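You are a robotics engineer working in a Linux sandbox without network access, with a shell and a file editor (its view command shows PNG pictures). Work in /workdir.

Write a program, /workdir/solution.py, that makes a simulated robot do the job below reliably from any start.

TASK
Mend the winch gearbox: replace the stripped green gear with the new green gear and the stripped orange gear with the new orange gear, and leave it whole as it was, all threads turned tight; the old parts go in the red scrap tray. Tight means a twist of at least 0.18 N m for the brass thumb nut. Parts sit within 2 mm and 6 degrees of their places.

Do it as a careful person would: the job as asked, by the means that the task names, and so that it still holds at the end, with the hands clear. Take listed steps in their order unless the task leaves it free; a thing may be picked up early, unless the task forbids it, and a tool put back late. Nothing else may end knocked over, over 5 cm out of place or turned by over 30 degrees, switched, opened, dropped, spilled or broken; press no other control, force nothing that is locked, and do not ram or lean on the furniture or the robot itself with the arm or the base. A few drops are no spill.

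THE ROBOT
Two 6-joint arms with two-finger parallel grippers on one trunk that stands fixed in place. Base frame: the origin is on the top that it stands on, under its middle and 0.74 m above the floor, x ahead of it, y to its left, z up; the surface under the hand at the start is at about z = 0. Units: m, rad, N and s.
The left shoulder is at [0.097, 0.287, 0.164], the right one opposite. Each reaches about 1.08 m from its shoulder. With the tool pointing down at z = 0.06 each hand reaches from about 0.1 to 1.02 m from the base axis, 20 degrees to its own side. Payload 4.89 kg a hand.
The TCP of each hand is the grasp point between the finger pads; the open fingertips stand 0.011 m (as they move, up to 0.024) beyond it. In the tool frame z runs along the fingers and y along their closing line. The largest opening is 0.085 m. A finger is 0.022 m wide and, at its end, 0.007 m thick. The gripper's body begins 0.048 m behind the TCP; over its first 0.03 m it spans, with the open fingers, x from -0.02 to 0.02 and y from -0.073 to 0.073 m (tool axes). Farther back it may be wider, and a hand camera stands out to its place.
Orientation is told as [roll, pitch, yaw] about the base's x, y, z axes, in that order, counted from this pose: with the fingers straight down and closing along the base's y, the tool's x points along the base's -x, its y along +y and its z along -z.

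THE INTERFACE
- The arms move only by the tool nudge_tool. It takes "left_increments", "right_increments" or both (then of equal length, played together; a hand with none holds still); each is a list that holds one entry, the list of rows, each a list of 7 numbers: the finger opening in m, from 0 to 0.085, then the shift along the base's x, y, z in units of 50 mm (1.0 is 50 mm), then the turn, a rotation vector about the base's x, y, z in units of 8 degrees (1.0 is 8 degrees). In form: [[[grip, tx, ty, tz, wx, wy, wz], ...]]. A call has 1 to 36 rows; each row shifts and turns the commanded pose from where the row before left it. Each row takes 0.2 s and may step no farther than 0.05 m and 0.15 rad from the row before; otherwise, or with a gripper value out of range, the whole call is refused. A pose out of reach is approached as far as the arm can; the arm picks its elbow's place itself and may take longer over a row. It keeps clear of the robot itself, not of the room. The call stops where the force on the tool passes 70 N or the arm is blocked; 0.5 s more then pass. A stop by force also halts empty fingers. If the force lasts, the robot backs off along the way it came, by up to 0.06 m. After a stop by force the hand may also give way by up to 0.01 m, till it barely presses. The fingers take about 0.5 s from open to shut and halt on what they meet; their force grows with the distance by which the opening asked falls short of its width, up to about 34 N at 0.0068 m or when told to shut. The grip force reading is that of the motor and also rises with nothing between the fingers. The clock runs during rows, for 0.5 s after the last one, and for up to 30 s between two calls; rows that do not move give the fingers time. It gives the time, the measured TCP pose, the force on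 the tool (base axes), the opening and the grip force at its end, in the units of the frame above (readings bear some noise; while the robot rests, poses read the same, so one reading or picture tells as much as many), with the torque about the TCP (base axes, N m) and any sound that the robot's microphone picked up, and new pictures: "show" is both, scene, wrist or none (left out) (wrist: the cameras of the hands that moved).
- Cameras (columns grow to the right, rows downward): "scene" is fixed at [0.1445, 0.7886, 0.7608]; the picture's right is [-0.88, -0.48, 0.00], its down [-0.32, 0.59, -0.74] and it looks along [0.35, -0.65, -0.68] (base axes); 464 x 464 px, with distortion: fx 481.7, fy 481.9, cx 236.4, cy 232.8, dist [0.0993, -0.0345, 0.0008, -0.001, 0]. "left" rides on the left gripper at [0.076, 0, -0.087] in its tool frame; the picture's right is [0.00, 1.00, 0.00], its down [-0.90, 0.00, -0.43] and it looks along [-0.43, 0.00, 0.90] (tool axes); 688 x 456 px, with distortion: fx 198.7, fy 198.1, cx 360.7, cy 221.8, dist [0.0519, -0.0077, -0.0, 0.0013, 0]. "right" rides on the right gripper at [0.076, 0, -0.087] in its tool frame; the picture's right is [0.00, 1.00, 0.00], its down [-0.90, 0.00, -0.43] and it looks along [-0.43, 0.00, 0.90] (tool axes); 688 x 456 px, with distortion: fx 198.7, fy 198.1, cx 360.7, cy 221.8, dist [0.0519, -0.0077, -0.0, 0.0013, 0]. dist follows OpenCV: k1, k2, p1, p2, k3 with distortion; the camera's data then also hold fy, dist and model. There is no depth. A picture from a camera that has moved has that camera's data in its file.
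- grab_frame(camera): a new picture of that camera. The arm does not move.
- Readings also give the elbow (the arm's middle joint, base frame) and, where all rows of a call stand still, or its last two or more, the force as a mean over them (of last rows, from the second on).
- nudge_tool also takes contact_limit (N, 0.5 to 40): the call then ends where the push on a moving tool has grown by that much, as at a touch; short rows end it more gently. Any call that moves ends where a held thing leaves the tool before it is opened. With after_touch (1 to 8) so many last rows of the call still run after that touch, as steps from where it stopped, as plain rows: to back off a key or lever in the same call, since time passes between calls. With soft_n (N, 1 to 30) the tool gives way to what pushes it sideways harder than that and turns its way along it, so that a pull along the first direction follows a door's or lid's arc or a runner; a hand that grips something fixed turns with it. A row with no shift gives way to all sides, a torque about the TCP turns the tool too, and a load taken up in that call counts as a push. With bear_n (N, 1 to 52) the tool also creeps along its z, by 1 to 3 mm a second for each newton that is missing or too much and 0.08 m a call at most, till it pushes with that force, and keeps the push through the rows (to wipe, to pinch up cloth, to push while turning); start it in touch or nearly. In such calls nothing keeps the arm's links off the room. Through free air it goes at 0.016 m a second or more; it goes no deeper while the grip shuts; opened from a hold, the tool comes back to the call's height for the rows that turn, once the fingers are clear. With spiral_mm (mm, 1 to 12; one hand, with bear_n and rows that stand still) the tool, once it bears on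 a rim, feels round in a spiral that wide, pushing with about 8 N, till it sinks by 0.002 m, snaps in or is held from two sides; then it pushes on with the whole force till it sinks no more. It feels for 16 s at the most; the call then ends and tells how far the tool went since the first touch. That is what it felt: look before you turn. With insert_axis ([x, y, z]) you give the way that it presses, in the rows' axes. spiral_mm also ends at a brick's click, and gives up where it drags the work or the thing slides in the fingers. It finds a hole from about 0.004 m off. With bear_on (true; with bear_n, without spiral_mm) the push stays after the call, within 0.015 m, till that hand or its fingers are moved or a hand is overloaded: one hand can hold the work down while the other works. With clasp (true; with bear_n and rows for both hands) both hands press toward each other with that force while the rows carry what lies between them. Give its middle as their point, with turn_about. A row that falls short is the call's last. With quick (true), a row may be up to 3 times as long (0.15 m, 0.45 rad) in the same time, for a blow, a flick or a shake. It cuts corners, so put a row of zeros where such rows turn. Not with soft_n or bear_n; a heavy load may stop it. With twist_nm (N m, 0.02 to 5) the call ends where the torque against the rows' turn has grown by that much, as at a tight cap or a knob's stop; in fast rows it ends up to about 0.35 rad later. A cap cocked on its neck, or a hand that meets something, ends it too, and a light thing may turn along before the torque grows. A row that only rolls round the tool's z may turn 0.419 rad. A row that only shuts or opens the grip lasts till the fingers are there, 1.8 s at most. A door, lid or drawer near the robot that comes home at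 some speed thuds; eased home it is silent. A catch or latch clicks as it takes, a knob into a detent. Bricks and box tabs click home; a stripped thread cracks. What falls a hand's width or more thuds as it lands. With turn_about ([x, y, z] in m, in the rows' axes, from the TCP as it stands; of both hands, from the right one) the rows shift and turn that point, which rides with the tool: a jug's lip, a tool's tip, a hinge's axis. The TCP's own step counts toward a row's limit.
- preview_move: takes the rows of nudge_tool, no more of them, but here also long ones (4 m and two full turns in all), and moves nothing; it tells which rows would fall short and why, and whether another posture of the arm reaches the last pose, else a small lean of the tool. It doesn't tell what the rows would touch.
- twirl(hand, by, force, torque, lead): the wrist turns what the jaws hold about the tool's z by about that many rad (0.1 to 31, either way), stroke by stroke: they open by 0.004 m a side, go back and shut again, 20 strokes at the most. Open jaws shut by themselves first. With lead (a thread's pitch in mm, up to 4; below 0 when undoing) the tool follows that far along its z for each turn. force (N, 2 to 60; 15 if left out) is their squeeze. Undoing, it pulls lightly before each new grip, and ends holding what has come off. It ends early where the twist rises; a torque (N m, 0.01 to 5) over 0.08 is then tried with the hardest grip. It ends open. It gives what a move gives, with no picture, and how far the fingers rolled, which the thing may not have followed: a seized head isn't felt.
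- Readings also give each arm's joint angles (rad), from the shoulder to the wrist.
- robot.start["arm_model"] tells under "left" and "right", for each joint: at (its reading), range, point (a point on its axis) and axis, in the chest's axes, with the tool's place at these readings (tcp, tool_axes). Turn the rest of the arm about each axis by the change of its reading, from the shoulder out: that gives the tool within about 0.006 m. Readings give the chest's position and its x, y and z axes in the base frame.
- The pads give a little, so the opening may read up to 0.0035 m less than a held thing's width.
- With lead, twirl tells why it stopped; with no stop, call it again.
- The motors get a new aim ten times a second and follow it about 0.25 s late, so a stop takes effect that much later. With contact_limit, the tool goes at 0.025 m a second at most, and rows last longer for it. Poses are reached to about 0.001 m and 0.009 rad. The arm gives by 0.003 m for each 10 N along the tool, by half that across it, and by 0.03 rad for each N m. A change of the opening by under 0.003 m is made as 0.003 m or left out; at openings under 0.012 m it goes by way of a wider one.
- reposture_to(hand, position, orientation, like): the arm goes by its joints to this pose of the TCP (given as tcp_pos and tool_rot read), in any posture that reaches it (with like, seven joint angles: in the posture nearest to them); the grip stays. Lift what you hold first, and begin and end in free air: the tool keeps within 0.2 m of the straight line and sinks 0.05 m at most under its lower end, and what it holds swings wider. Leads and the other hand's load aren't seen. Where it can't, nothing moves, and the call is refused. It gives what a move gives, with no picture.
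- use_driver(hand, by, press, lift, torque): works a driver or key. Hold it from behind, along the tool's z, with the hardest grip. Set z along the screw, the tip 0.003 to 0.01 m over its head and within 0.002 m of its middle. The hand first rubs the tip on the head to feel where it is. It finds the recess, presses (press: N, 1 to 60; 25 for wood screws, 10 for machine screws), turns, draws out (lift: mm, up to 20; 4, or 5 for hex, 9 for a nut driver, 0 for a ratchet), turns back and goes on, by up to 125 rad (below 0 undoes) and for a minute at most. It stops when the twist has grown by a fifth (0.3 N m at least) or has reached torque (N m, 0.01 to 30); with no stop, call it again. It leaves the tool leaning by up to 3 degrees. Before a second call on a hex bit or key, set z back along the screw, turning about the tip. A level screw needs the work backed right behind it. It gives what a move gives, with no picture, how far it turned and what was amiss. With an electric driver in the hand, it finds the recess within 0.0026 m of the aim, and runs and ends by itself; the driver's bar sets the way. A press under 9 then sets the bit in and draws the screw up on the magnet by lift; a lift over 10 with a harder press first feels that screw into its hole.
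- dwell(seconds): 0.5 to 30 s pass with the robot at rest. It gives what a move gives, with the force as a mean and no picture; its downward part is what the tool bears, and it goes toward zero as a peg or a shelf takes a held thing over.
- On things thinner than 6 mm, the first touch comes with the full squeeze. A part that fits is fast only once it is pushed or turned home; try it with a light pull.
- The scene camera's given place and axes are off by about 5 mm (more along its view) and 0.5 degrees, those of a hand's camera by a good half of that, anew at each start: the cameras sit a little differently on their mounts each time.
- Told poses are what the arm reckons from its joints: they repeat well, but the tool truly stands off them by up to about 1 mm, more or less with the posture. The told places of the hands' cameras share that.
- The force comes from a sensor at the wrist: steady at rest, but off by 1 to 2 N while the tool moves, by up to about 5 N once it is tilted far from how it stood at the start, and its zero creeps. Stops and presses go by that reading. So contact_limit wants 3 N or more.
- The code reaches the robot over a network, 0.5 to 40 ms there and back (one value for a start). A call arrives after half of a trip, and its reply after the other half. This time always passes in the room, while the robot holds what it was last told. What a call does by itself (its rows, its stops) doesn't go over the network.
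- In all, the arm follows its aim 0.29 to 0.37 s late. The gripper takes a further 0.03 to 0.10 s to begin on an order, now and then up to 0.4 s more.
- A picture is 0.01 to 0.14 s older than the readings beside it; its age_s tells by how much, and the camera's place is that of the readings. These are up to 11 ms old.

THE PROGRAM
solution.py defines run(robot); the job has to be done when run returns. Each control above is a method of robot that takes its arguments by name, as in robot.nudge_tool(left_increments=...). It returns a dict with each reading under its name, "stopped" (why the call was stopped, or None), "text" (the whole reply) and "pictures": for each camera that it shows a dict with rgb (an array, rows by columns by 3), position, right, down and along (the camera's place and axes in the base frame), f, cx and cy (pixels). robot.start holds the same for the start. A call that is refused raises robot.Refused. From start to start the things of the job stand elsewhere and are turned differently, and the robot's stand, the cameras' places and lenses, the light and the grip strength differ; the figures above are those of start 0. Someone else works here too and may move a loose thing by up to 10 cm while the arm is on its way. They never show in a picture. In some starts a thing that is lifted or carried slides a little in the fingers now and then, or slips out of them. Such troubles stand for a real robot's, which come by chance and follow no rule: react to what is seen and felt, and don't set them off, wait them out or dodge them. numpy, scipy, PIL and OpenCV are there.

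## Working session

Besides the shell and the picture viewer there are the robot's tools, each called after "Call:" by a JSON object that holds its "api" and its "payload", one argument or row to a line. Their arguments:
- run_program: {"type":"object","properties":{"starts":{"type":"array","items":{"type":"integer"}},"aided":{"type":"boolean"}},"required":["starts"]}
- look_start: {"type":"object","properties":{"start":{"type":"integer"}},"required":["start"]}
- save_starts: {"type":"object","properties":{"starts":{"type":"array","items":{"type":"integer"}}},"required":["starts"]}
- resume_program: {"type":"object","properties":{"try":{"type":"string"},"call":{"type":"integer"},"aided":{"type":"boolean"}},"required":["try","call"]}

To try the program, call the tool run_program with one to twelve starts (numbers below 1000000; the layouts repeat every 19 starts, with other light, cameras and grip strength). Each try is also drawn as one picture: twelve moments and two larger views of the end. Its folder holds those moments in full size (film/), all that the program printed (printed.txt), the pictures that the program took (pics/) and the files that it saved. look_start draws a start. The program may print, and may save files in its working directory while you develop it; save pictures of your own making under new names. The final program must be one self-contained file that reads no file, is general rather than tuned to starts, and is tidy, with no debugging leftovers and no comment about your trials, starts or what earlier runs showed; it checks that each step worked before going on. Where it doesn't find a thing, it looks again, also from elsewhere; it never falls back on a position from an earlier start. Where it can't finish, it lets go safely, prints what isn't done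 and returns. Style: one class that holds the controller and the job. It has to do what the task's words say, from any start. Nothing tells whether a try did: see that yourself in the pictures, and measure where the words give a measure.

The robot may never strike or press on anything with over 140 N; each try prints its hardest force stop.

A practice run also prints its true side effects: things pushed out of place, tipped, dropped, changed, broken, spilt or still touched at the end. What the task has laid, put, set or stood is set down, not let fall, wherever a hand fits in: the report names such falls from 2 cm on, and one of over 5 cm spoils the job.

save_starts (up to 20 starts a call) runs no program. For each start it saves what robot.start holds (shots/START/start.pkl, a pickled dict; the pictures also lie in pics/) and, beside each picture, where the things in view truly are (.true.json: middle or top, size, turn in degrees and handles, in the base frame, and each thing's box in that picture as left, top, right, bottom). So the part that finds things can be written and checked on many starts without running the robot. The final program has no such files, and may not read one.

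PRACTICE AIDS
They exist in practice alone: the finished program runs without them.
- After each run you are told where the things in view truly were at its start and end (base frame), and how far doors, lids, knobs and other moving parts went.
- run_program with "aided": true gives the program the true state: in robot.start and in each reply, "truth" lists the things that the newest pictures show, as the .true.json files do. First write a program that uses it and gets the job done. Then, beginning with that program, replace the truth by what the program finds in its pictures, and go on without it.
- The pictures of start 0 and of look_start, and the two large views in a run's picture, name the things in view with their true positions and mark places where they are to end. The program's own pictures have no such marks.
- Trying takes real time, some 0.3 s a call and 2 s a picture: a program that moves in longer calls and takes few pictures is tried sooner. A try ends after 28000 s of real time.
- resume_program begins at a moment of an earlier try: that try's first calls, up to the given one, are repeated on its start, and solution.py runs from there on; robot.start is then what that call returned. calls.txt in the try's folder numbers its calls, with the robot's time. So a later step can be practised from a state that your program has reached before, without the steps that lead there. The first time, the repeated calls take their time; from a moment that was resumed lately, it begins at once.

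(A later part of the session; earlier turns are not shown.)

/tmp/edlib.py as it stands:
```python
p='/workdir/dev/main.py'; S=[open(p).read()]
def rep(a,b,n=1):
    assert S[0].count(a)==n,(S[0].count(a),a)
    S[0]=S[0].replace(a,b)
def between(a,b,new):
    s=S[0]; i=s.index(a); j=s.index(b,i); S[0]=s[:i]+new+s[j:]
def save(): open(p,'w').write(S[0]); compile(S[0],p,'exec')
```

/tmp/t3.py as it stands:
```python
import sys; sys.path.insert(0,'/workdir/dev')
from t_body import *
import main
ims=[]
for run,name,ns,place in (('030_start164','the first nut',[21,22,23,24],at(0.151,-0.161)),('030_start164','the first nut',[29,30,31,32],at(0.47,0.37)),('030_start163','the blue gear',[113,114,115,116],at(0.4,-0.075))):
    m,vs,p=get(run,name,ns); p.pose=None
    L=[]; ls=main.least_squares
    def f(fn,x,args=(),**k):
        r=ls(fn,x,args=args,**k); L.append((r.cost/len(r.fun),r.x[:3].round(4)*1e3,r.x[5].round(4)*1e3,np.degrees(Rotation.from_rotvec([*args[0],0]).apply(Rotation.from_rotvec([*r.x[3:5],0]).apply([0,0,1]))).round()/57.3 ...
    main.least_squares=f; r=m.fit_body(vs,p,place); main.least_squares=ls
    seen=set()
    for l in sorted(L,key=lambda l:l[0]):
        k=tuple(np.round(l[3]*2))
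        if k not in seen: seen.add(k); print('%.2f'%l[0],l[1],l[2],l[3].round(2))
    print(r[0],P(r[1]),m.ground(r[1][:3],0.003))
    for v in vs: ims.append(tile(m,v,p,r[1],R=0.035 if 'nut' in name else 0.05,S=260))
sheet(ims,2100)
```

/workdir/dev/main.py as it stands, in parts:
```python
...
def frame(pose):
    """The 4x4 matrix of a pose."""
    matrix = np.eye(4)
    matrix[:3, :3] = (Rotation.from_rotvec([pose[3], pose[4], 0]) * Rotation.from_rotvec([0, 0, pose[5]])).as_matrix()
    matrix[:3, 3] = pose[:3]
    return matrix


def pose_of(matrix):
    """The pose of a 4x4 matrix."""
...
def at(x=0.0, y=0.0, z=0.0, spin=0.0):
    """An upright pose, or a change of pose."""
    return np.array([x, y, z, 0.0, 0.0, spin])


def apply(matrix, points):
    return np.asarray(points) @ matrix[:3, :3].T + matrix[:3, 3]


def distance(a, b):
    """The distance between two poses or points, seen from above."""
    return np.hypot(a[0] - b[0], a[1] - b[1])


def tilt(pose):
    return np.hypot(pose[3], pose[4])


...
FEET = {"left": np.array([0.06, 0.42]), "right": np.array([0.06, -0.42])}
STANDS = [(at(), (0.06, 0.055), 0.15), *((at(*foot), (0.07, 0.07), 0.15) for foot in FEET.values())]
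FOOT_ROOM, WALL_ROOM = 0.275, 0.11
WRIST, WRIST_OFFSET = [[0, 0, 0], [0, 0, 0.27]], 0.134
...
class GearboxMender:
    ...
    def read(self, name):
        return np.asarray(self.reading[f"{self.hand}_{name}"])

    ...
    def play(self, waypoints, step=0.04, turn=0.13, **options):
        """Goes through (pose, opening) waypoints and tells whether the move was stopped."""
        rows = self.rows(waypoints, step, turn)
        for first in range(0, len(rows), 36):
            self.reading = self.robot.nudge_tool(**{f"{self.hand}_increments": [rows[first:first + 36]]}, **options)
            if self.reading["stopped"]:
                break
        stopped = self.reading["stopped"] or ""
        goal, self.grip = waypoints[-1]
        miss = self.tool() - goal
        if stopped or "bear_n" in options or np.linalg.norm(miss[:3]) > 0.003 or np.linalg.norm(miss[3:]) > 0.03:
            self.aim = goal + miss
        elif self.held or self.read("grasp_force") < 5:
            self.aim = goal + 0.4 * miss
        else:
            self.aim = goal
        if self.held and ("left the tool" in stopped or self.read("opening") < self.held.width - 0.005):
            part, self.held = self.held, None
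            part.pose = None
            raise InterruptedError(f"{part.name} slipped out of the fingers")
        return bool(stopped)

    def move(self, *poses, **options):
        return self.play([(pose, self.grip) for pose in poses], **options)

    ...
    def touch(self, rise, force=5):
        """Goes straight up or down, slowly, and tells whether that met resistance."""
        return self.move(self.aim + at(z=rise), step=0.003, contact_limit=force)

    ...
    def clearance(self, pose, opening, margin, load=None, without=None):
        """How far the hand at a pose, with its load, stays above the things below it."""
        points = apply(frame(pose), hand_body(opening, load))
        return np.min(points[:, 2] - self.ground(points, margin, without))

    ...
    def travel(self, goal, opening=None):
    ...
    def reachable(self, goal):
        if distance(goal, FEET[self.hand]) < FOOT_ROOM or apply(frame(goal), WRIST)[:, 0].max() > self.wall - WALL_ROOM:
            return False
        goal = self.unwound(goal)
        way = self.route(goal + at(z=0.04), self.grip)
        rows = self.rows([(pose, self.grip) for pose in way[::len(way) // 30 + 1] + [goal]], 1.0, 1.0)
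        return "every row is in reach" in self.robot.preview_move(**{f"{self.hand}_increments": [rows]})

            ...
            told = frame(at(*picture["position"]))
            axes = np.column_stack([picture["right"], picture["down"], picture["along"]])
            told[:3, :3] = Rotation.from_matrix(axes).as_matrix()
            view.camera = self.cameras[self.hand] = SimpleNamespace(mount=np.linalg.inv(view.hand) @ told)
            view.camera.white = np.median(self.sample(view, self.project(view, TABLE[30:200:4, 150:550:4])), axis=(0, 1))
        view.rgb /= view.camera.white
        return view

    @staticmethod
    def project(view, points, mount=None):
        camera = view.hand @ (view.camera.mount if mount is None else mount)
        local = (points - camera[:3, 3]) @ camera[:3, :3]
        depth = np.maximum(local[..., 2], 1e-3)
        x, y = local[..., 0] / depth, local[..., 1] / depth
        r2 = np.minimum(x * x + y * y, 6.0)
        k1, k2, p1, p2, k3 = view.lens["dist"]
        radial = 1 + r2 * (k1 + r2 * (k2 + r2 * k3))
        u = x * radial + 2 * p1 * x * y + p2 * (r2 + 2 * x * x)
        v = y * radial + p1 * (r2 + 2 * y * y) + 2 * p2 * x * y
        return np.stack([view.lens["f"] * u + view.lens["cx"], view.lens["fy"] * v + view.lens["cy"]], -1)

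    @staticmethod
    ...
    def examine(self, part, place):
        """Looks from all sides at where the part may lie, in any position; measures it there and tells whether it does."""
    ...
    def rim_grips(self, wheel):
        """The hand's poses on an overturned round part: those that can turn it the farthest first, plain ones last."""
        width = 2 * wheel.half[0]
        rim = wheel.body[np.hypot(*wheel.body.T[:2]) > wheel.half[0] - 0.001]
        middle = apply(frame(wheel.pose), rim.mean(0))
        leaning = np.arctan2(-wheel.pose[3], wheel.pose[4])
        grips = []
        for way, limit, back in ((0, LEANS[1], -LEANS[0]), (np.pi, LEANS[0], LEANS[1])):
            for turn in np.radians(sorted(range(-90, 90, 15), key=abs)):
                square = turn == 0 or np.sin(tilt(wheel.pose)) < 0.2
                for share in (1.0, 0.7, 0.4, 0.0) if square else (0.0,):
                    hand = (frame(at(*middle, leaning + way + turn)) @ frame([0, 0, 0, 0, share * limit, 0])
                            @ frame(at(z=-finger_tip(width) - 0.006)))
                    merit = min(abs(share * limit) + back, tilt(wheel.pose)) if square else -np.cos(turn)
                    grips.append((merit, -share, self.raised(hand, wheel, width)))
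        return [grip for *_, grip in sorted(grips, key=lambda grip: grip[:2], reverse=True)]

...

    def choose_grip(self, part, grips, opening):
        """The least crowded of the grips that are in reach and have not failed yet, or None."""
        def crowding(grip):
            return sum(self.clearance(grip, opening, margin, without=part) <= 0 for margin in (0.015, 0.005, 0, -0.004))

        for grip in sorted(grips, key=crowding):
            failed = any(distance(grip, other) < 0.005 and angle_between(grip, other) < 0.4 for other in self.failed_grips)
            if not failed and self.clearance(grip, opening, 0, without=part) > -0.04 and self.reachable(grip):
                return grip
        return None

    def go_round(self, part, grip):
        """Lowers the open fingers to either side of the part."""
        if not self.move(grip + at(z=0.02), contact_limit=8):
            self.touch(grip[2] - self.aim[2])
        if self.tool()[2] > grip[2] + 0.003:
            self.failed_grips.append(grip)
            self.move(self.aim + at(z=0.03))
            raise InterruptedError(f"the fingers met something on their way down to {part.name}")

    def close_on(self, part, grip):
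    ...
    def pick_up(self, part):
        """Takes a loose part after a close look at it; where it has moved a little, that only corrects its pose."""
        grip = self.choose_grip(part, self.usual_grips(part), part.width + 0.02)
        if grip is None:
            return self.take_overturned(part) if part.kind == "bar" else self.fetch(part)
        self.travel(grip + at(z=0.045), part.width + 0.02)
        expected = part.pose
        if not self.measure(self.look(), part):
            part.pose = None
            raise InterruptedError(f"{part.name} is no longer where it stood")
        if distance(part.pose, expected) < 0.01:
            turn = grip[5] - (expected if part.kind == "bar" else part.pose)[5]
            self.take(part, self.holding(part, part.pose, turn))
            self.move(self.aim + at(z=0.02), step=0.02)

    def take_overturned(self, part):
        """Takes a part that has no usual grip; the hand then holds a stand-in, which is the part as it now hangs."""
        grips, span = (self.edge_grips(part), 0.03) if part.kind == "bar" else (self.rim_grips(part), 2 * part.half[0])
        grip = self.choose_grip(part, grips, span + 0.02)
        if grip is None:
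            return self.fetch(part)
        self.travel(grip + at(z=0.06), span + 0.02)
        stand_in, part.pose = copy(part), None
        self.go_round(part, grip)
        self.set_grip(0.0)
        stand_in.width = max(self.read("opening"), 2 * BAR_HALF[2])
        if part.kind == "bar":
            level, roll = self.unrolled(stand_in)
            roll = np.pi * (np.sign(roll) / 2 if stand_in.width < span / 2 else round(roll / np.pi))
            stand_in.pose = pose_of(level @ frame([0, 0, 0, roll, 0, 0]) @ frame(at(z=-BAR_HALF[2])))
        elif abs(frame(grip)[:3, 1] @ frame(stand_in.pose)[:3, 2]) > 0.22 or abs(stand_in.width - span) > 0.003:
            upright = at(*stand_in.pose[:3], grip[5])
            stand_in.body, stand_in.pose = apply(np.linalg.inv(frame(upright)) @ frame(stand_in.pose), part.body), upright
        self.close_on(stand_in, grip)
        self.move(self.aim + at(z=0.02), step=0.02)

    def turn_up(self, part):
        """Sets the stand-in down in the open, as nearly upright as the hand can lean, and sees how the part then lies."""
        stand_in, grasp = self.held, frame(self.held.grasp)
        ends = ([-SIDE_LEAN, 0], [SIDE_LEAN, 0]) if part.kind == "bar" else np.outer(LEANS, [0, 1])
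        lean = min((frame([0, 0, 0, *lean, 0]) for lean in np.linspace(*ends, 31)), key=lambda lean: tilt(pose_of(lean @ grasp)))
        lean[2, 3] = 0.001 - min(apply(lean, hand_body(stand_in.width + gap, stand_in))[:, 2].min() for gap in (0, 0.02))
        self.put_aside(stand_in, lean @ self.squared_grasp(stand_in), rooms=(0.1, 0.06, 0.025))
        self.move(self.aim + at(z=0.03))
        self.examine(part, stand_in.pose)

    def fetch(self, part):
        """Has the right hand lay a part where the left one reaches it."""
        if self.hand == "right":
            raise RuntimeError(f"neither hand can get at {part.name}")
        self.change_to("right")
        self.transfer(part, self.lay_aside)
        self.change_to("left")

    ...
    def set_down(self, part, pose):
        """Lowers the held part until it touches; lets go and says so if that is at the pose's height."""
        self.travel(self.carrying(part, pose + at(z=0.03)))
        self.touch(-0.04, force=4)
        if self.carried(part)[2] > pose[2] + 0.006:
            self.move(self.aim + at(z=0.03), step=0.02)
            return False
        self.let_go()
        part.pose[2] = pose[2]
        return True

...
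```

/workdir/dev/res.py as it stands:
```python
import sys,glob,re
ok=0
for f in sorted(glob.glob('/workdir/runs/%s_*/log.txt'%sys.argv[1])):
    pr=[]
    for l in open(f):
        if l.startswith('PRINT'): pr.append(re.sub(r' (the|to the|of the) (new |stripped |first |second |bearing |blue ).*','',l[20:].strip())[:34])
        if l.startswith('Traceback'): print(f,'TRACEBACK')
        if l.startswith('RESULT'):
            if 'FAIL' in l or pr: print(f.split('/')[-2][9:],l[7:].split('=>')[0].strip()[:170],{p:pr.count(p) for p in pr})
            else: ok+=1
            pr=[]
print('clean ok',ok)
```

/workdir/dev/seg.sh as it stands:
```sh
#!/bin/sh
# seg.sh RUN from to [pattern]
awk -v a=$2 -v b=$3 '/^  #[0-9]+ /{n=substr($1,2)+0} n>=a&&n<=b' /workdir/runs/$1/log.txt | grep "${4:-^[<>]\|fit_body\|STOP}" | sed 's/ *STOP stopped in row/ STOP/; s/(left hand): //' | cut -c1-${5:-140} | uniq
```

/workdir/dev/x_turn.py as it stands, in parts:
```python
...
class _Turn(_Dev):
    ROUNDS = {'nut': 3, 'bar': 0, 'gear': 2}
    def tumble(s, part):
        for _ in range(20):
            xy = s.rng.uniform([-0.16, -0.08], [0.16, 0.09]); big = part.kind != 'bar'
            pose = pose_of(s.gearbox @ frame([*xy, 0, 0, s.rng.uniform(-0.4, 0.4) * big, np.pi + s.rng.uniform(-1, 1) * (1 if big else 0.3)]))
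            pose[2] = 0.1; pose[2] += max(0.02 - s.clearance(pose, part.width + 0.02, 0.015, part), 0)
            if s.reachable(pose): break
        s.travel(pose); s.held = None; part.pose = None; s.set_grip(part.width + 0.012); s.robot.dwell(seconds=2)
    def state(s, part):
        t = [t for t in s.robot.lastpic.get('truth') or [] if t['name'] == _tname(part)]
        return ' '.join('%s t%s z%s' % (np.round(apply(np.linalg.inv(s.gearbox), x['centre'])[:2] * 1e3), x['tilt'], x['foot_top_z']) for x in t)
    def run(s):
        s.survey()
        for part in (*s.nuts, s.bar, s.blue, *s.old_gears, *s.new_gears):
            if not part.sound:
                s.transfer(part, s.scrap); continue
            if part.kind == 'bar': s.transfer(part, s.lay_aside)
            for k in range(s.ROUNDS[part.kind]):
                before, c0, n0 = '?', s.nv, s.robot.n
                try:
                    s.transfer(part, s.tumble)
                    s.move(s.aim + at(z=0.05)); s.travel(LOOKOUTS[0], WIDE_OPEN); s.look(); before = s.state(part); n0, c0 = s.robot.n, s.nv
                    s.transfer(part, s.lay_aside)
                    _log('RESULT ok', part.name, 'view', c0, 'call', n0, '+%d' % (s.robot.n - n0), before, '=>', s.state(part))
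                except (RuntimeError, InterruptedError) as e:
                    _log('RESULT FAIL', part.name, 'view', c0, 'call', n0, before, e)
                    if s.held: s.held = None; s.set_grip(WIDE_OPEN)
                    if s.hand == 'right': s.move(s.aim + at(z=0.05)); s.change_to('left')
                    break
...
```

View /tmp/m.png

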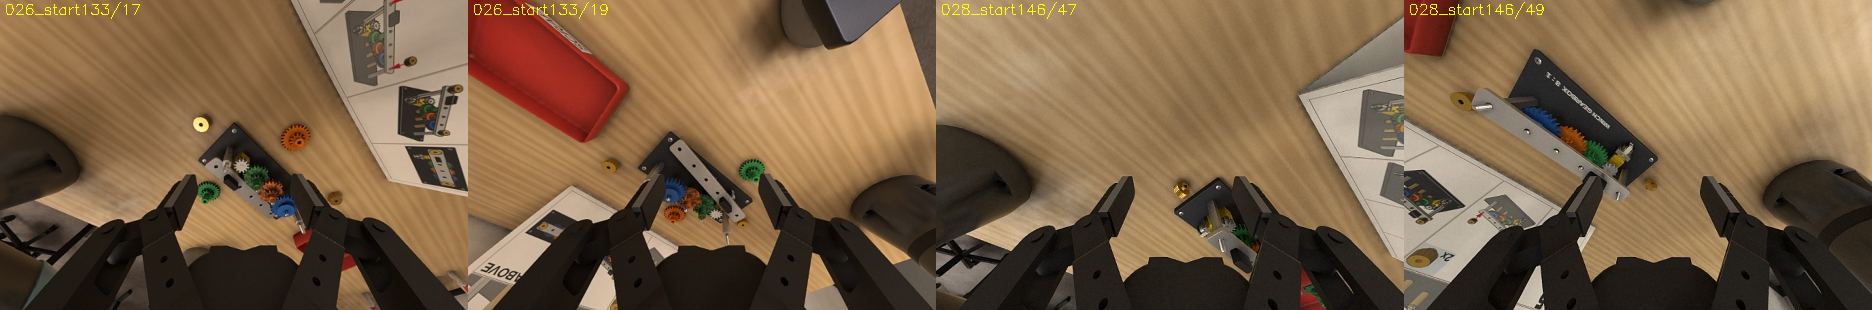

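```bash
cd /workdir; sed -i "s/'030_start164'/'030_start164\/'/g; s/'030_start163'/'030_start163\/'/; s/tile(m,v,p,r\[1\],R/tile(m,v,p,r[1],r[1],R/; s/S=260/S=230/; s/sheet(ims,2100)/sheet(ims,930)/" /tmp/t3.py; python3 /tmp/t3.py
```

```text
0.25 [-0.8 -0.2  1.9] -0.3 [0.07 0.99 0.  ]
0.29 [-0.4  0.2  2.2] -0.4 [-0.03  0.51 -0.86]
0.31 [-0.8  1.7  2.9] -0.2 [ 0.02 -0.37 -0.92]
0.32 [-0.8  0.9 -0.4] -0.2 [ 0.1  -0.24  0.96]
0.32 [-0.8  1.2  0.1] -0.2 [ 0.07 -0.44  0.89]
0.32 [-0.6  0.6  3.2] -0.1 [-0.03  0.05 -0.99]
0.33 [-1.2  1.5  0.5] -0.4 [ 0.38 -0.58  0.73]
0.7916666666666666 [159.7 -179.2 11.9 | -89.8 5.7 -2.7] 0.0
0.27 [-0.7  0.6  1.9] -0.7 [-0.03  0.99  0.  ]
0.29 [-1.1  2.5  2.3] -0.6 [ 0.12 -0.51 -0.86]
0.31 [-0.8  0.7  1.8] -0.8 [ 0.14  0.42 -0.91]
0.32 [-0.6  1.4  0.3] -0.1 [-0.21  0.47  0.86]
0.34 [-0.4  0.9 -1.1] -0.4 [-0.12  0.07  0.99]
0.34 [-0.8  1.1  2.8] -0.4 [ 0.12 -0.03 -0.99]
0.34 [-0.6  1.4 -0.5] -0.6 [-0.   -0.26  0.96]
0.42 [-1.2  2.   0.4] -0.5 [ 0.38 -0.58  0.73]
0.7395833333333334 [479.6 352.6 11.9 | -89.9 -3.4 2.7] 0.0
0.25 [0.3 0.7 5.9] 2.5 [0.1  0.03 0.99]
0.29 [-0.5  0.7 -1.2] 2.6 [-0.07  0.02 -0.99]
0.78125 [399.4 -74.5 8.0 | -1.7 6.4 0.6] 0.03305715499105419
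```

View /tmp/m.png

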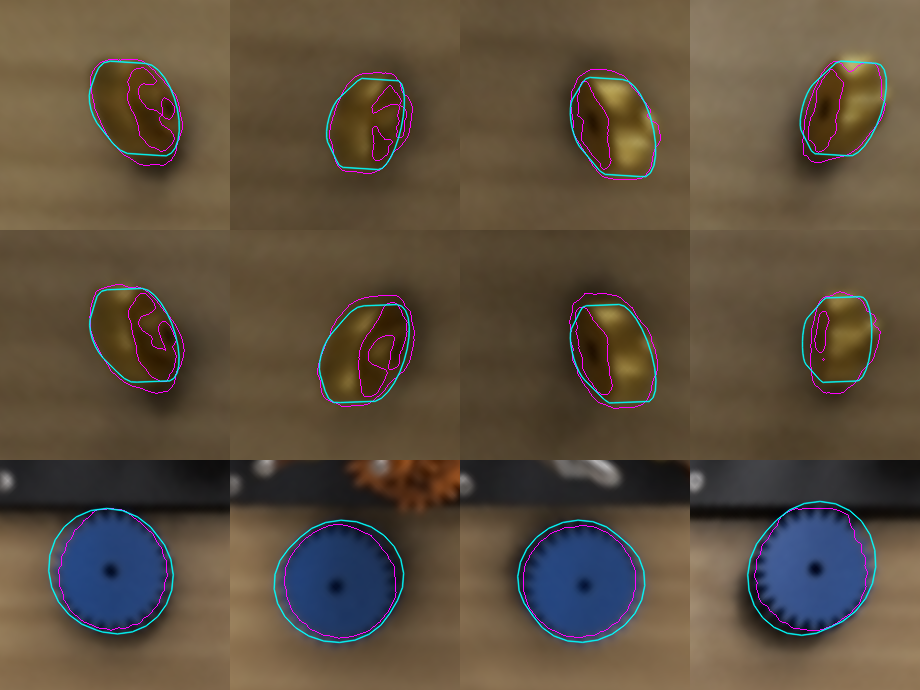

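```bash
cd /workdir; P='^> \(take_\|turn\|close\|set_d\|fetch\)\|^<!.*Inter\|^< exam\|STOP\|T green'; dev/seg.sh 030_start163 1286 1400 "$P\|op 0.0[0-9]* [1-4][0-9]" 175 | head -30; echo; dev/seg.sh 030_start160 606 700 "$P\|^  #" 200 | grep -m2 -B6 "did not get to"
```

```text
< examine True [451.4 -56.7 25.0 | -83.2 -94.2 -138.1]
> take_overturned the new green gear (call 1310)
  #1315 t=2097.4 l n1  [450.2 -55.0 43.2 | -0.8 -0.1 48.7] F [1.0, -0.5, 12.4] Mz -0.03 op 0.0236 31.5  
> close_on the new green gear [448.9 -54.5 37.3 | 0.0 0.0 48.5] (call 1315)
  #1316 t=2098.2 l n1  [450.2 -55.0 43.2 | -0.8 -0.1 48.7] F [0.7, -0.5, 12.8] Mz -0.01 op 0.0236 31.4  
  #1317 t=2099.9 l n2  [449.4 -54.2 56.7 | 0.2 0.0 48.7] F [0.4, -0.2, -0.4] Mz -0.02 op 0.0175 29.5  
<! take_overturned InterruptedError('the new green gear slipped out of the fingers')
  #1318 t=2100.9 l n2  [448.9 -53.9 106.8 | 0.2 0.0 48.7] F [0.9, -0.2, -1.2] Mz -0.01 op 0.0175 29.2  
      T green gear [0.432, -0.037, 0.015] 138.0 126 [-0.015, 0.046]
< examine True [441.1 -47.4 24.8 | -84.7 -92.8 -19.1]
> take_overturned the new green gear (call 1340)
  #1345 t=2143.2 l n1  [439.8 -46.2 42.9 | -1.0 0.1 47.8] F [1.2, -0.9, 12.6] Mz -0.01 op 0.0239 32.0  
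> close_on the new green gear [438.7 -45.2 37.1 | 0.0 0.0 47.6] (call 1345)
  #1346 t=2144.0 l n1  [439.8 -46.2 43.0 | -0.9 0.1 47.8] F [1.2, -0.7, 12.5] Mz -0.01 op 0.0239 31.8  
  #1347 t=2145.5 l n1  [438.3 -45.2 57.0 | 0.4 0.2 47.8] F [0.4, -0.9, -1.1] Mz -0.03 op 0.0175 30.3  
<! take_overturned InterruptedError('the new green gear slipped out of the fingers')
  #1348 t=2146.5 l n2  [438.2 -45.0 107.0 | 0.1 0.2 47.8] F [1.1, -0.7, -0.8] Mz -0.01 op 0.0175 30.2  
      T green gear [0.416, 0.066, 0.015] -34.0 126 [-0.024, 0.055]
< examine True [416.1 79.2 24.8 | 125.3 -10.8 106.0]
> take_overturned the new green gear (call 1370)
  #1376 t=2195.9 l n1  [416.5 74.4 42.3 | -0.4 0.5 175.0] F [0.2, -0.9, 13.5] Mz -0.02 op 0.0243 31.0  
> close_on the new green gear [415.8 76.0 37.2 | 0.0 0.0 -184.9] (call 1376)
  #1377 t=2196.8 l n1  [416.6 74.5 42.4 | -0.4 0.6 175.0] F [0.3, -0.6, 13.2] Mz -0.02 op 0.0243 30.7  
  #1378 t=2198.2 l n1  [415.4 74.5 56.5 | 0.0 0.1 175.0] F [1.2, -0.1, -1.1] Mz 0.0 op 0.0167 31.5  
<! take_overturned InterruptedError('the new green gear slipped out of the fingers')
  #1379 t=2199.2 l n2  [414.9 74.8 106.7 | 0.0 0.1 175.0] F [1.6, -0.2, -0.5] Mz -0.02 op 0.0167 31.0  
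      T green gear [0.413, 0.046, 0.015] -36.0 126 [-0.024, 0.055]
< examine True [413.8 59.4 24.9 | 124.3 -18.3 -16.0]
> take_overturned the new green gear (call 1401)

> close_on the second nut [281.3 435.1 29.1 | 6.3 -12.9 26.0] (call 693)
  #694 t=1032.4 r n1  [280.8 435.3 29.2 | -0.1 -14.3 26.0] F [-1.0, 0.6, 0.5] Mz -0.05 op 0.0257 37.6  
  #695 t=1033.3 r n1  [280.5 435.9 49.6 | 0.0 -14.3 26.0] F [-0.9, 0.6, -0.3] Mz -0.06 op 0.0257 36.8  
> turn_up the second nut (call 695)
> set_down the second nut [360.0 450.8 4.1 | -21.6 -0.0 -90.0] (call 696)
  #697 t=1039.1 r n27  [354.4 440.4 50.3 | 11.7 49.1 -75.6] F [-2.6, 0.5, -2.4] Mz -0.31 op 0.0257 35.9 STOP 26 (right hand): the arm was blocked (forearm on something outside); the commanded pose is 
<! set_down InterruptedError('the hand did not get to where it was sent')
<! turn_up InterruptedError('the hand did not get to where it was sent')
```

```bash
cd /tmp; cat > e7.py <<'E'
from edlib import *
rep('self.read("opening") < self.held.width - 0.005','self.read("opening") < self.held.width / 2')
rep('''        if distance(goal, FEET[self.hand]) < FOOT_ROOM or apply(frame(goal), WRIST)[:, 0].max() > self.wall - WALL_ROOM:
            return False
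''','''        """Whether the arm gets to the goal; a leaning hand brings the forearm low, so it may not reach out as far."""
        if (not FOOT_ROOM < distance(goal, FEET[self.hand]) < REACH - 0.35 * tilt(goal)
                or apply(frame(goal), WRIST)[:, 0].max() > self.wall - WALL_ROOM):
            return False
''')
rep('FOOT_ROOM, WALL_ROOM = 0.275, 0.11','FOOT_ROOM, WALL_ROOM, REACH = 0.275, 0.11, 0.97')
rep('''    def choose_grip(self, part, grips, opening):''','''    def choose_grip(self, part, grips, opening, margins=(0.015, 0.005, 0, -0.004)):''')
rep('''for margin in (0.015, 0.005, 0, -0.004))''','''for margin in margins)''')
rep('''self.clearance(grip, opening, 0, without=part) > -0.04 and''','''self.clearance(grip, opening, -0.004, without=part) > -0.04 and''')
rep('''        if not self.move(grip + at(z=0.02), contact_limit=8):
            self.touch(grip[2] - self.aim[2])
''','''        if not self.move(self.drawn_back(grip, 0.02), contact_limit=8):
            self.move(grip, step=0.003, contact_limit=5)
''')
rep('''    def go_round(self, part, grip):''','''    @staticmethod
    def drawn_back(grip, length):
        """The hand's pose, shifted up along its fingers."""
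        return grip + at(*length * frame(grip)[:3, 2])

    def go_round(self, part, grip):''')
rep('''            return self.take_overturned(part) if part.kind == "bar" else self.fetch(part)
''','''            too_near = distance(part.pose, FEET[self.hand]) < FOOT_ROOM + 0.02
            return self.fetch(part) if too_near else self.take_overturned(part)
''')
rep('''        grip = self.choose_grip(part, grips, span + 0.02)
        if grip is None:
            return self.fetch(part)
        self.travel(grip + at(z=0.06), span + 0.02)
''','''        grip = self.choose_grip(part, grips, span + 0.02, margins=(0.005, 0, -0.004))
        if grip is None:
            return self.fetch(part)
        self.travel(self.drawn_back(grip, 0.02) + at(z=0.06), span + 0.02)
''')
rep('''        self.close_on(stand_in, grip)
        self.move(self.aim + at(z=0.02), step=0.02)
''','''        self.close_on(stand_in, grip)
        self.move(self.drawn_back(self.aim, 0.02), step=0.02)
''')
rep('''if square else (0.0,):''','''if square else (0.0, 0.6):''')
rep('''        self.examine(part, stand_in.pose)
''','''        if self.examine(part, stand_in.pose) and part.kind == "nut":
            seen, left = frame(part.pose), frame(stand_in.pose)
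            if abs(seen[2, 2]) < 0.3 and seen[:3, 2] @ left[:3, 2] < -0.7:  # on its side, a nut looks alike both ways round
                part.pose = pose_of(seen @ frame([0, 0, 0.02, np.pi, 0, 0]))
''')
rep('''        part.pose[2] = pose[2]
''','''        part.pose[2:5] = pose[2:5]
''')
S[0]=S[0].replace('take_overturned','take_awkwardly')
save()
E
python3 e7.py; cd /workdir; sed -i 's/take_overturned/take_awkwardly/' dev/rec.py; sed -i "s/ROUNDS = {'nut': 3, 'bar': 0, 'gear': 2}/ROUNDS = {'nut': 4, 'bar': 0, 'gear': 2}/; s/^                    break/                    part.pose = None; break/" dev/x_turn.py; cat dev/main.py dev/rec.py dev/x_turn.py > solution.py; python3 -m py_compile solution.py; grep -n "break" dev/x_turn.py
```

```text
12:            if s.reachable(pose): break
34:                    part.pose = None; break
```

Call:
{"api": "run_program", "payload": {
  "starts": [163,164,165,166,167,168],
  "aided": true
}}

```text
start 163: the program ran to its end; ended at 1836 s after 1180 calls; force stops 0; side effects: none; picture: runs/031_start163/film.png
truly, at the start (base frame, m): bearing bar middle [0.33, -0.016, 0.076], turned -90.0 degrees; orange gear middle [0.383, 0.286, 0.013], turned 3.0 degrees; blue gear middle [0.33, -0.065, 0.057], turned -90.0 degrees; brass thumb nut middle [0.33, 0.074, 0.078], turned -90.0 degrees; brass thumb nut middle [0.33, -0.105, 0.078], turned -90.0 degrees; stripped green gear middle [0.332, 0.008, 0.048], turned -90.0 degrees; stripped orange gear middle [0.332, -0.028, 0.053], turned -90.0 degrees; red scrap tray inside top [0.31, -0.3, 0.004], turned -90.0 degrees; gearbox leaflet middle [0.575, 0.085, 0.133], turned -85.0 degrees; red scrap tray middle [0.31, -0.3, 0.015], turned -90.0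 degrees
truly, at the end (base frame, m): bearing bar middle [0.43, -0.01, 0.01], turned -90.0 degrees; green gear middle [0.21, -0.091, 0.017], turned -76.0 degrees; orange gear middle [0.201, -0.25, 0.013], turned 62.0 degrees; blue gear middle [0.209, -0.172, 0.008], turned -59.0 degrees; brass thumb nut middle [0.222, 0.09, 0.008], turned -117.0 degrees; brass thumb nut middle [0.39, 0.43, 0.008], turned 130.0 degrees; stripped green gear middle [0.335, -0.3, 0.021], turned -90.0 degrees; stripped orange gear middle [0.29, -0.257, 0.017], turned -90.0 degrees; red scrap tray inside top [0.31, -0.3, 0.004], turned -90.0 degrees; red scrap tray middle [0.31, -0.3, 0.015], turned -90.0 degrees; maze post middle [0.245, -0.624, 0.018], turned -90.0 degrees; maze post middle [0.245, -0.676, 0.018], turned -90.0 degrees

start 164: the program ran to its end; ended at 3056 s after 1874 calls; force stops 0; side effects: none; picture: runs/031_start164/film.png
truly, at the start (base frame, m): bearing bar middle [0.33, -0.065, 0.076], turned -90.0 degrees; green gear middle [0.395, 0.108, 0.017], turned -56.0 degrees; orange gear middle [0.197, 0.096, 0.013], turned 167.0 degrees; blue gear middle [0.33, -0.114, 0.057], turned -90.0 degrees; brass thumb nut middle [0.33, 0.024, 0.078], turned -90.0 degrees; brass thumb nut middle [0.33, -0.155, 0.078], turned -90.0 degrees; stripped green gear middle [0.332, -0.042, 0.048], turned -90.0 degrees; stripped orange gear middle [0.332, -0.078, 0.053], turned -90.0 degrees; red scrap tray inside top [0.31, -0.35, 0.004], turned -90.0 degrees; gearbox leaflet middle [0.579, 0.044, 0.133], turned -91.0 degrees; red scrap tray middle [0.31, -0.35, 0.015], turned -90.0 degrees
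truly, at the end (base frame, m): bearing bar middle [0.209, -0.181, 0.01], turned -90.0 degrees; green gear middle [0.48, 0.399, 0.017], turned -120.0 degrees; orange gear middle [0.21, 0.039, 0.013], turned 180.0 degrees; blue gear middle [0.31, 0.109, 0.008], turned 60.0 degrees; brass thumb nut middle [0.186, -0.03, 0.008], turned 123.0 degrees; brass thumb nut middle [0.316, -0.092, 0.023], turned 134.0 degrees; stripped green gear middle [0.336, -0.356, 0.021], turned -90.0 degrees; stripped orange gear middle [0.291, -0.313, 0.017], turned -90.0 degrees; red scrap tray inside top [0.31, -0.356, 0.004], turned -90.0 degrees; gearbox leaflet middle [0.579, 0.044, 0.133], turned -91.0 degrees; red scrap tray middle [0.31, -0.356, 0.015], turned -90.0 degrees

start 165: the program ran to its end; ended at 2644 s after 2041 calls; force stops 0; side effects: gb nut0 on the floor; picture: runs/031_start165/film.png
truly, at the start (base frame, m): bearing bar middle [0.28, 0.034, 0.076], turned -90.0 degrees; green gear middle [0.381, 0.21, 0.017], turned 120.0 degrees; orange gear middle [0.14, 0.27, 0.013], turned 115.0 degrees; blue gear middle [0.28, -0.015, 0.057], turned -90.0 degrees; brass thumb nut middle [0.28, 0.124, 0.078], turned -90.0 degrees; brass thumb nut middle [0.28, -0.055, 0.078], turned -90.0 degrees; stripped green gear middle [0.282, 0.058, 0.048], turned -90.0 degrees; stripped orange gear middle [0.282, 0.022, 0.053], turned -90.0 degrees; red scrap tray inside top [0.26, -0.25, 0.004], turned -90.0 degrees; gearbox leaflet middle [0.55, -0.03, 0.133], turned -92.0 degrees; red scrap tray middle [0.26, -0.25, 0.015], turned -90.0 degrees
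truly, at the end (base frame, m): bearing bar middle [0.378, 0.069, 0.01], turned -90.0 degrees; green gear middle [0.16, -0.11, 0.017], turned 47.0 degrees; orange gear middle [0.16, -0.031, 0.013], turned -133.0 degrees; blue gear middle [0.15, 0.13, 0.008], turned 146.0 degrees; brass thumb nut middle [-0.443, 0.121, -0.727], turned -176.0 degrees; brass thumb nut middle [0.287, -0.095, 0.013], turned -127.0 degrees; stripped green gear middle [0.285, -0.249, 0.021], turned -90.0 degrees; stripped orange gear middle [0.241, -0.206, 0.017], turned -91.0 degrees; red scrap tray inside top [0.26, -0.25, 0.004], turned -90.0 degrees; red scrap tray middle [0.26, -0.25, 0.015], turned -90.0 degrees; gearbox leaflet middle [0.551, -0.03, 0.133], turned -92.0 degrees

start 166: the program ran to its end; ended at 2301 s after 1416 calls; force stops 0; side effects: none; picture: runs/031_start166/film.png
truly, at the start (base frame, m): bearing bar middle [0.28, -0.065, 0.076], turned -90.0 degrees; green gear middle [0.342, 0.121, 0.017], turned 162.0 degrees; orange gear middle [0.384, 0.007, 0.013], turned 55.0 degrees; blue gear middle [0.28, -0.114, 0.057], turned -90.0 degrees; brass thumb nut middle [0.28, 0.024, 0.078], turned -90.0 degrees; brass thumb nut middle [0.28, -0.155, 0.078], turned -90.0 degrees; stripped green gear middle [0.282, -0.042, 0.048], turned -90.0 degrees; stripped orange gear middle [0.282, -0.078, 0.053], turned -90.0 degrees; red scrap tray inside top [0.26, -0.35, 0.004], turned -90.0 degrees; gearbox leaflet middle [0.555, -0.062, 0.133], turned -93.0 degrees; maze wall middle [0.432, -0.741, 0.018], turned -90.0 degrees; maze wall middle [0.386, -0.741, 0.018], turned -90.0 degrees; maze wall middle [0.34, -0.741, 0.018], turned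 -90.0 degrees; red scrap tray middle [0.26, -0.35, 0.015], turned -90.0 degrees
truly, at the end (base frame, m): bearing bar middle [0.17, -0.061, 0.01], turned -90.0 degrees; green gear middle [0.39, -0.065, 0.017], turned -2.0 degrees; orange gear middle [0.38, -0.15, 0.013], turned 151.0 degrees; blue gear middle [0.151, -0.222, 0.008], turned -104.0 degrees; brass thumb nut middle [0.263, -0.093, 0.018], turned -153.0 degrees; stripped green gear middle [0.286, -0.351, 0.021], turned -90.0 degrees; stripped orange gear middle [0.239, -0.311, 0.017], turned -137.0 degrees; red scrap tray inside top [0.26, -0.351, 0.004], turned -90.0 degrees; gearbox leaflet middle [0.555, -0.062, 0.133], turned -93.0 degrees; red scrap tray middle [0.26, -0.351, 0.015], turned -90.0 degrees

start 167: the program ran to its end; ended at 2026 s after 1233 calls; force stops 0; side effects: gb nut0 on the floor; picture: runs/031_start167/film.png
truly, at the start (base frame, m): bearing bar middle [0.28, -0.016, 0.076], turned -90.0 degrees; orange gear middle [0.384, -0.047, 0.013], turned -76.0 degrees; blue gear middle [0.28, -0.065, 0.057], turned -90.0 degrees; brass thumb nut middle [0.28, 0.074, 0.078], turned -90.0 degrees; brass thumb nut middle [0.28, -0.105, 0.078], turned -90.0 degrees; stripped green gear middle [0.282, 0.008, 0.048], turned -90.0 degrees; stripped orange gear middle [0.282, -0.028, 0.053], turned -90.0 degrees; red scrap tray inside top [0.26, -0.3, 0.004], turned -90.0 degrees; gearbox leaflet middle [0.557, 0.066, 0.133], turned -90.0 degrees; red scrap tray middle [0.26, -0.3, 0.015], turned -90.0 degrees
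truly, at the end (base frame, m): bearing bar middle [0.169, -0.082, 0.01], turned -90.0 degrees; green gear middle [0.359, -0.179, 0.017], turned -89.0 degrees; orange gear middle [0.44, -0.2, 0.013], turned 137.0 degrees; blue gear middle [0.381, 0.07, 0.008], turned -43.0 degrees; stripped green gear middle [0.283, -0.308, 0.021], turned -90.0 degrees; stripped orange gear middle [0.238, -0.265, 0.017], turned -90.0 degrees; red scrap tray inside top [0.257, -0.308, 0.004], turned -91.0 degrees; red scrap tray middle [0.257, -0.308, 0.015], turned -91.0 degrees; gearbox leaflet middle [0.558, 0.066, 0.133], turned -90.0 degrees

start 168: the program ran to its end; ended at 2400 s after 1649 calls; force stops 0; side effects: none; picture: runs/031_start168/film.png
truly, at the start (base frame, m): bearing bar middle [0.33, -0.016, 0.076], turned -90.0 degrees; green gear middle [0.307, 0.2, 0.017], turned -72.0 degrees; blue gear middle [0.33, -0.065, 0.057], turned -90.0 degrees; brass thumb nut middle [0.33, 0.074, 0.078], turned -90.0 degrees; brass thumb nut middle [0.33, -0.105, 0.078], turned -90.0 degrees; stripped green gear middle [0.332, 0.008, 0.048], turned -90.0 degrees; stripped orange gear middle [0.332, -0.028, 0.053], turned -90.0 degrees; red scrap tray inside top [0.31, -0.3, 0.004], turned -90.0 degrees; gearbox leaflet middle [0.559, -0.039, 0.133], turned -86.0 degrees; red scrap tray middle [0.31, -0.3, 0.015], turned -90.0 degrees
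truly, at the end (base frame, m): bearing bar middle [0.22, -0.021, 0.01], turned -90.0 degrees; green gear middle [0.15, -0.071, 0.017], turned -92.0 degrees; orange gear middle [0.42, -0.181, 0.013], turned -124.0 degrees; blue gear middle [0.381, 0.429, 0.008], turned 166.0 degrees; brass thumb nut middle [0.45, 0.279, 0.008], turned 77.0 degrees; brass thumb nut middle [0.363, 0.385, 0.008], turned 30.0 degrees; stripped green gear middle [0.334, -0.317, 0.021], turned -90.0 degrees; stripped orange gear middle [0.292, -0.27, 0.017], turned -90.0 degrees; red scrap tray middle [0.309, -0.315, 0.015], turned -93.0 degrees; gearbox leaflet middle [0.559, -0.039, 0.133], turned -86.0 degrees
```

```bash
cd /workdir; python3 dev/res.py 031
```

```text
163 ok the second nut view 56 call 407 +76 [106. 108.] t0 z[0.0, 0.015] [ 73. -71.] t0 z[0.0, 0.015] {'the fingers met something on their': 1}
164 ok the first nut view 10 call 100 +166 [ 18. -80.] t180 z[0.0, 0.015] [-90.   1.] t0 z[0.071, 0.086] {'the first nut slipped out of the f': 1}
164 ok the first nut view 41 call 282 +233 [-64.  -0.] t0 z[0.071, 0.086] [-90.   1.] t0 z[0.071, 0.086] {'the fingers met something on their': 1}
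164 ok the first nut view 92 call 568 +128 [-67.  35.] t0 z[0.01, 0.025] [-90.   1.] t0 z[0.071, 0.086] {'the first nut slipped out of the f': 1, 'the first nut is no longer where i': 1, 'the fingers met something on their': 1}
164 ok the first nut view 131 call 776 +135 [-165.   -4.] t0 z[0.0, 0.015] [-90.   1.] t0 z[0.071, 0.086] {'the first nut slipped out of the f': 2}
164 ok the second nut view 195 call 1241 +41 [ 35. 142.] t0 z[0.0, 0.015] [ -8. 125.] t0 z[0.0, 0.015] {'the second nut slipped out of the ': 1}
164 FAIL the second nut view 204 call 1282 ? neither hand can get at the second nut {'the second nut slipped out of the ': 1}
164 ok the new orange gear view 300 call 1794 +80 [18. 61.] t0 z[0.01, 0.035] {'the new orange gear slipped out of': 1}
165 FAIL the first nut view 8 call 94 [ 87. 723.] t90 z[-0.742, -0.712] [-89.   1.] t0 z[0.071, 0.086] neither hand can get at the first nut {}
165 FAIL the second nut view 90 call 1079 [ 87. 723.] t90 z[-0.742, -0.712] [-129.   -6.] t153 z[-0.002, 0.027] neither hand can get at the second nut {'the fingers met something on their': 13}
165 ok the new green gear view 204 call 1662 +165 [33. 35.] t126 z[-0.009, 0.06] {'the fingers met something on their': 1, 'the fingers did not get hold': 1}
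166 FAIL the first nut view 27 call 213 [-169.   58.] t180 z[0.0, 0.015] [-90.   0.] t0 z[0.071, 0.086] the first nut could not be moved {'the first nut slipped out of the f': 1, 'the fingers met something on their': 1, 'the hand did not get to where it w': 12}
166 ok the blue gear view 151 call 1043 +41 [-161.   60.] t0 z[0.0, 0.016] {'the blue gear slipped out of the f': 1}
166 ok the new green gear view 173 call 1164 +80 [166. 114.] t0 z[0.0, 0.034] {'the stripped orange gear slipped o': 1, 'the new green gear slipped out of ': 1}
167 FAIL the first nut view 8 call 94 [-291.  541.] t90 z[-0.742, -0.712] [-89.   1.] t0 z[0.071, 0.086] neither hand can get at the first nut {}
167 ok the second nut view 56 call 378 +255 [-291.  541.] t90 z[-0.742, -0.712] [21. 60.] t180 z[0.01, 0.025] {'the fingers met something on their': 4}
167 ok the blue gear view 126 call 789 +41 [-188.  -66.] t0 z[0.0, 0.016] {'something lies where': 1}
167 ok the new green gear view 159 call 961 +40 [167. -23.] t0 z[0.0, 0.034] {'the new green gear is no longer wh': 1}
168 FAIL the first nut view 36 call 255 ? the first nut could not be moved {'the first nut slipped out of the f': 2}
168 ok the second nut view 75 call 721 +76 [361. -39.] t0 z[0.0, 0.015] [-168.   12.] t37 z[-0.007, 0.027] {'something lies where': 1}
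168 ok the blue gear view 153 call 1177 +156 [ 90. -82.] t180 z[0.0, 0.016] {'the fingers met something on their': 1}
clean ok 53
```

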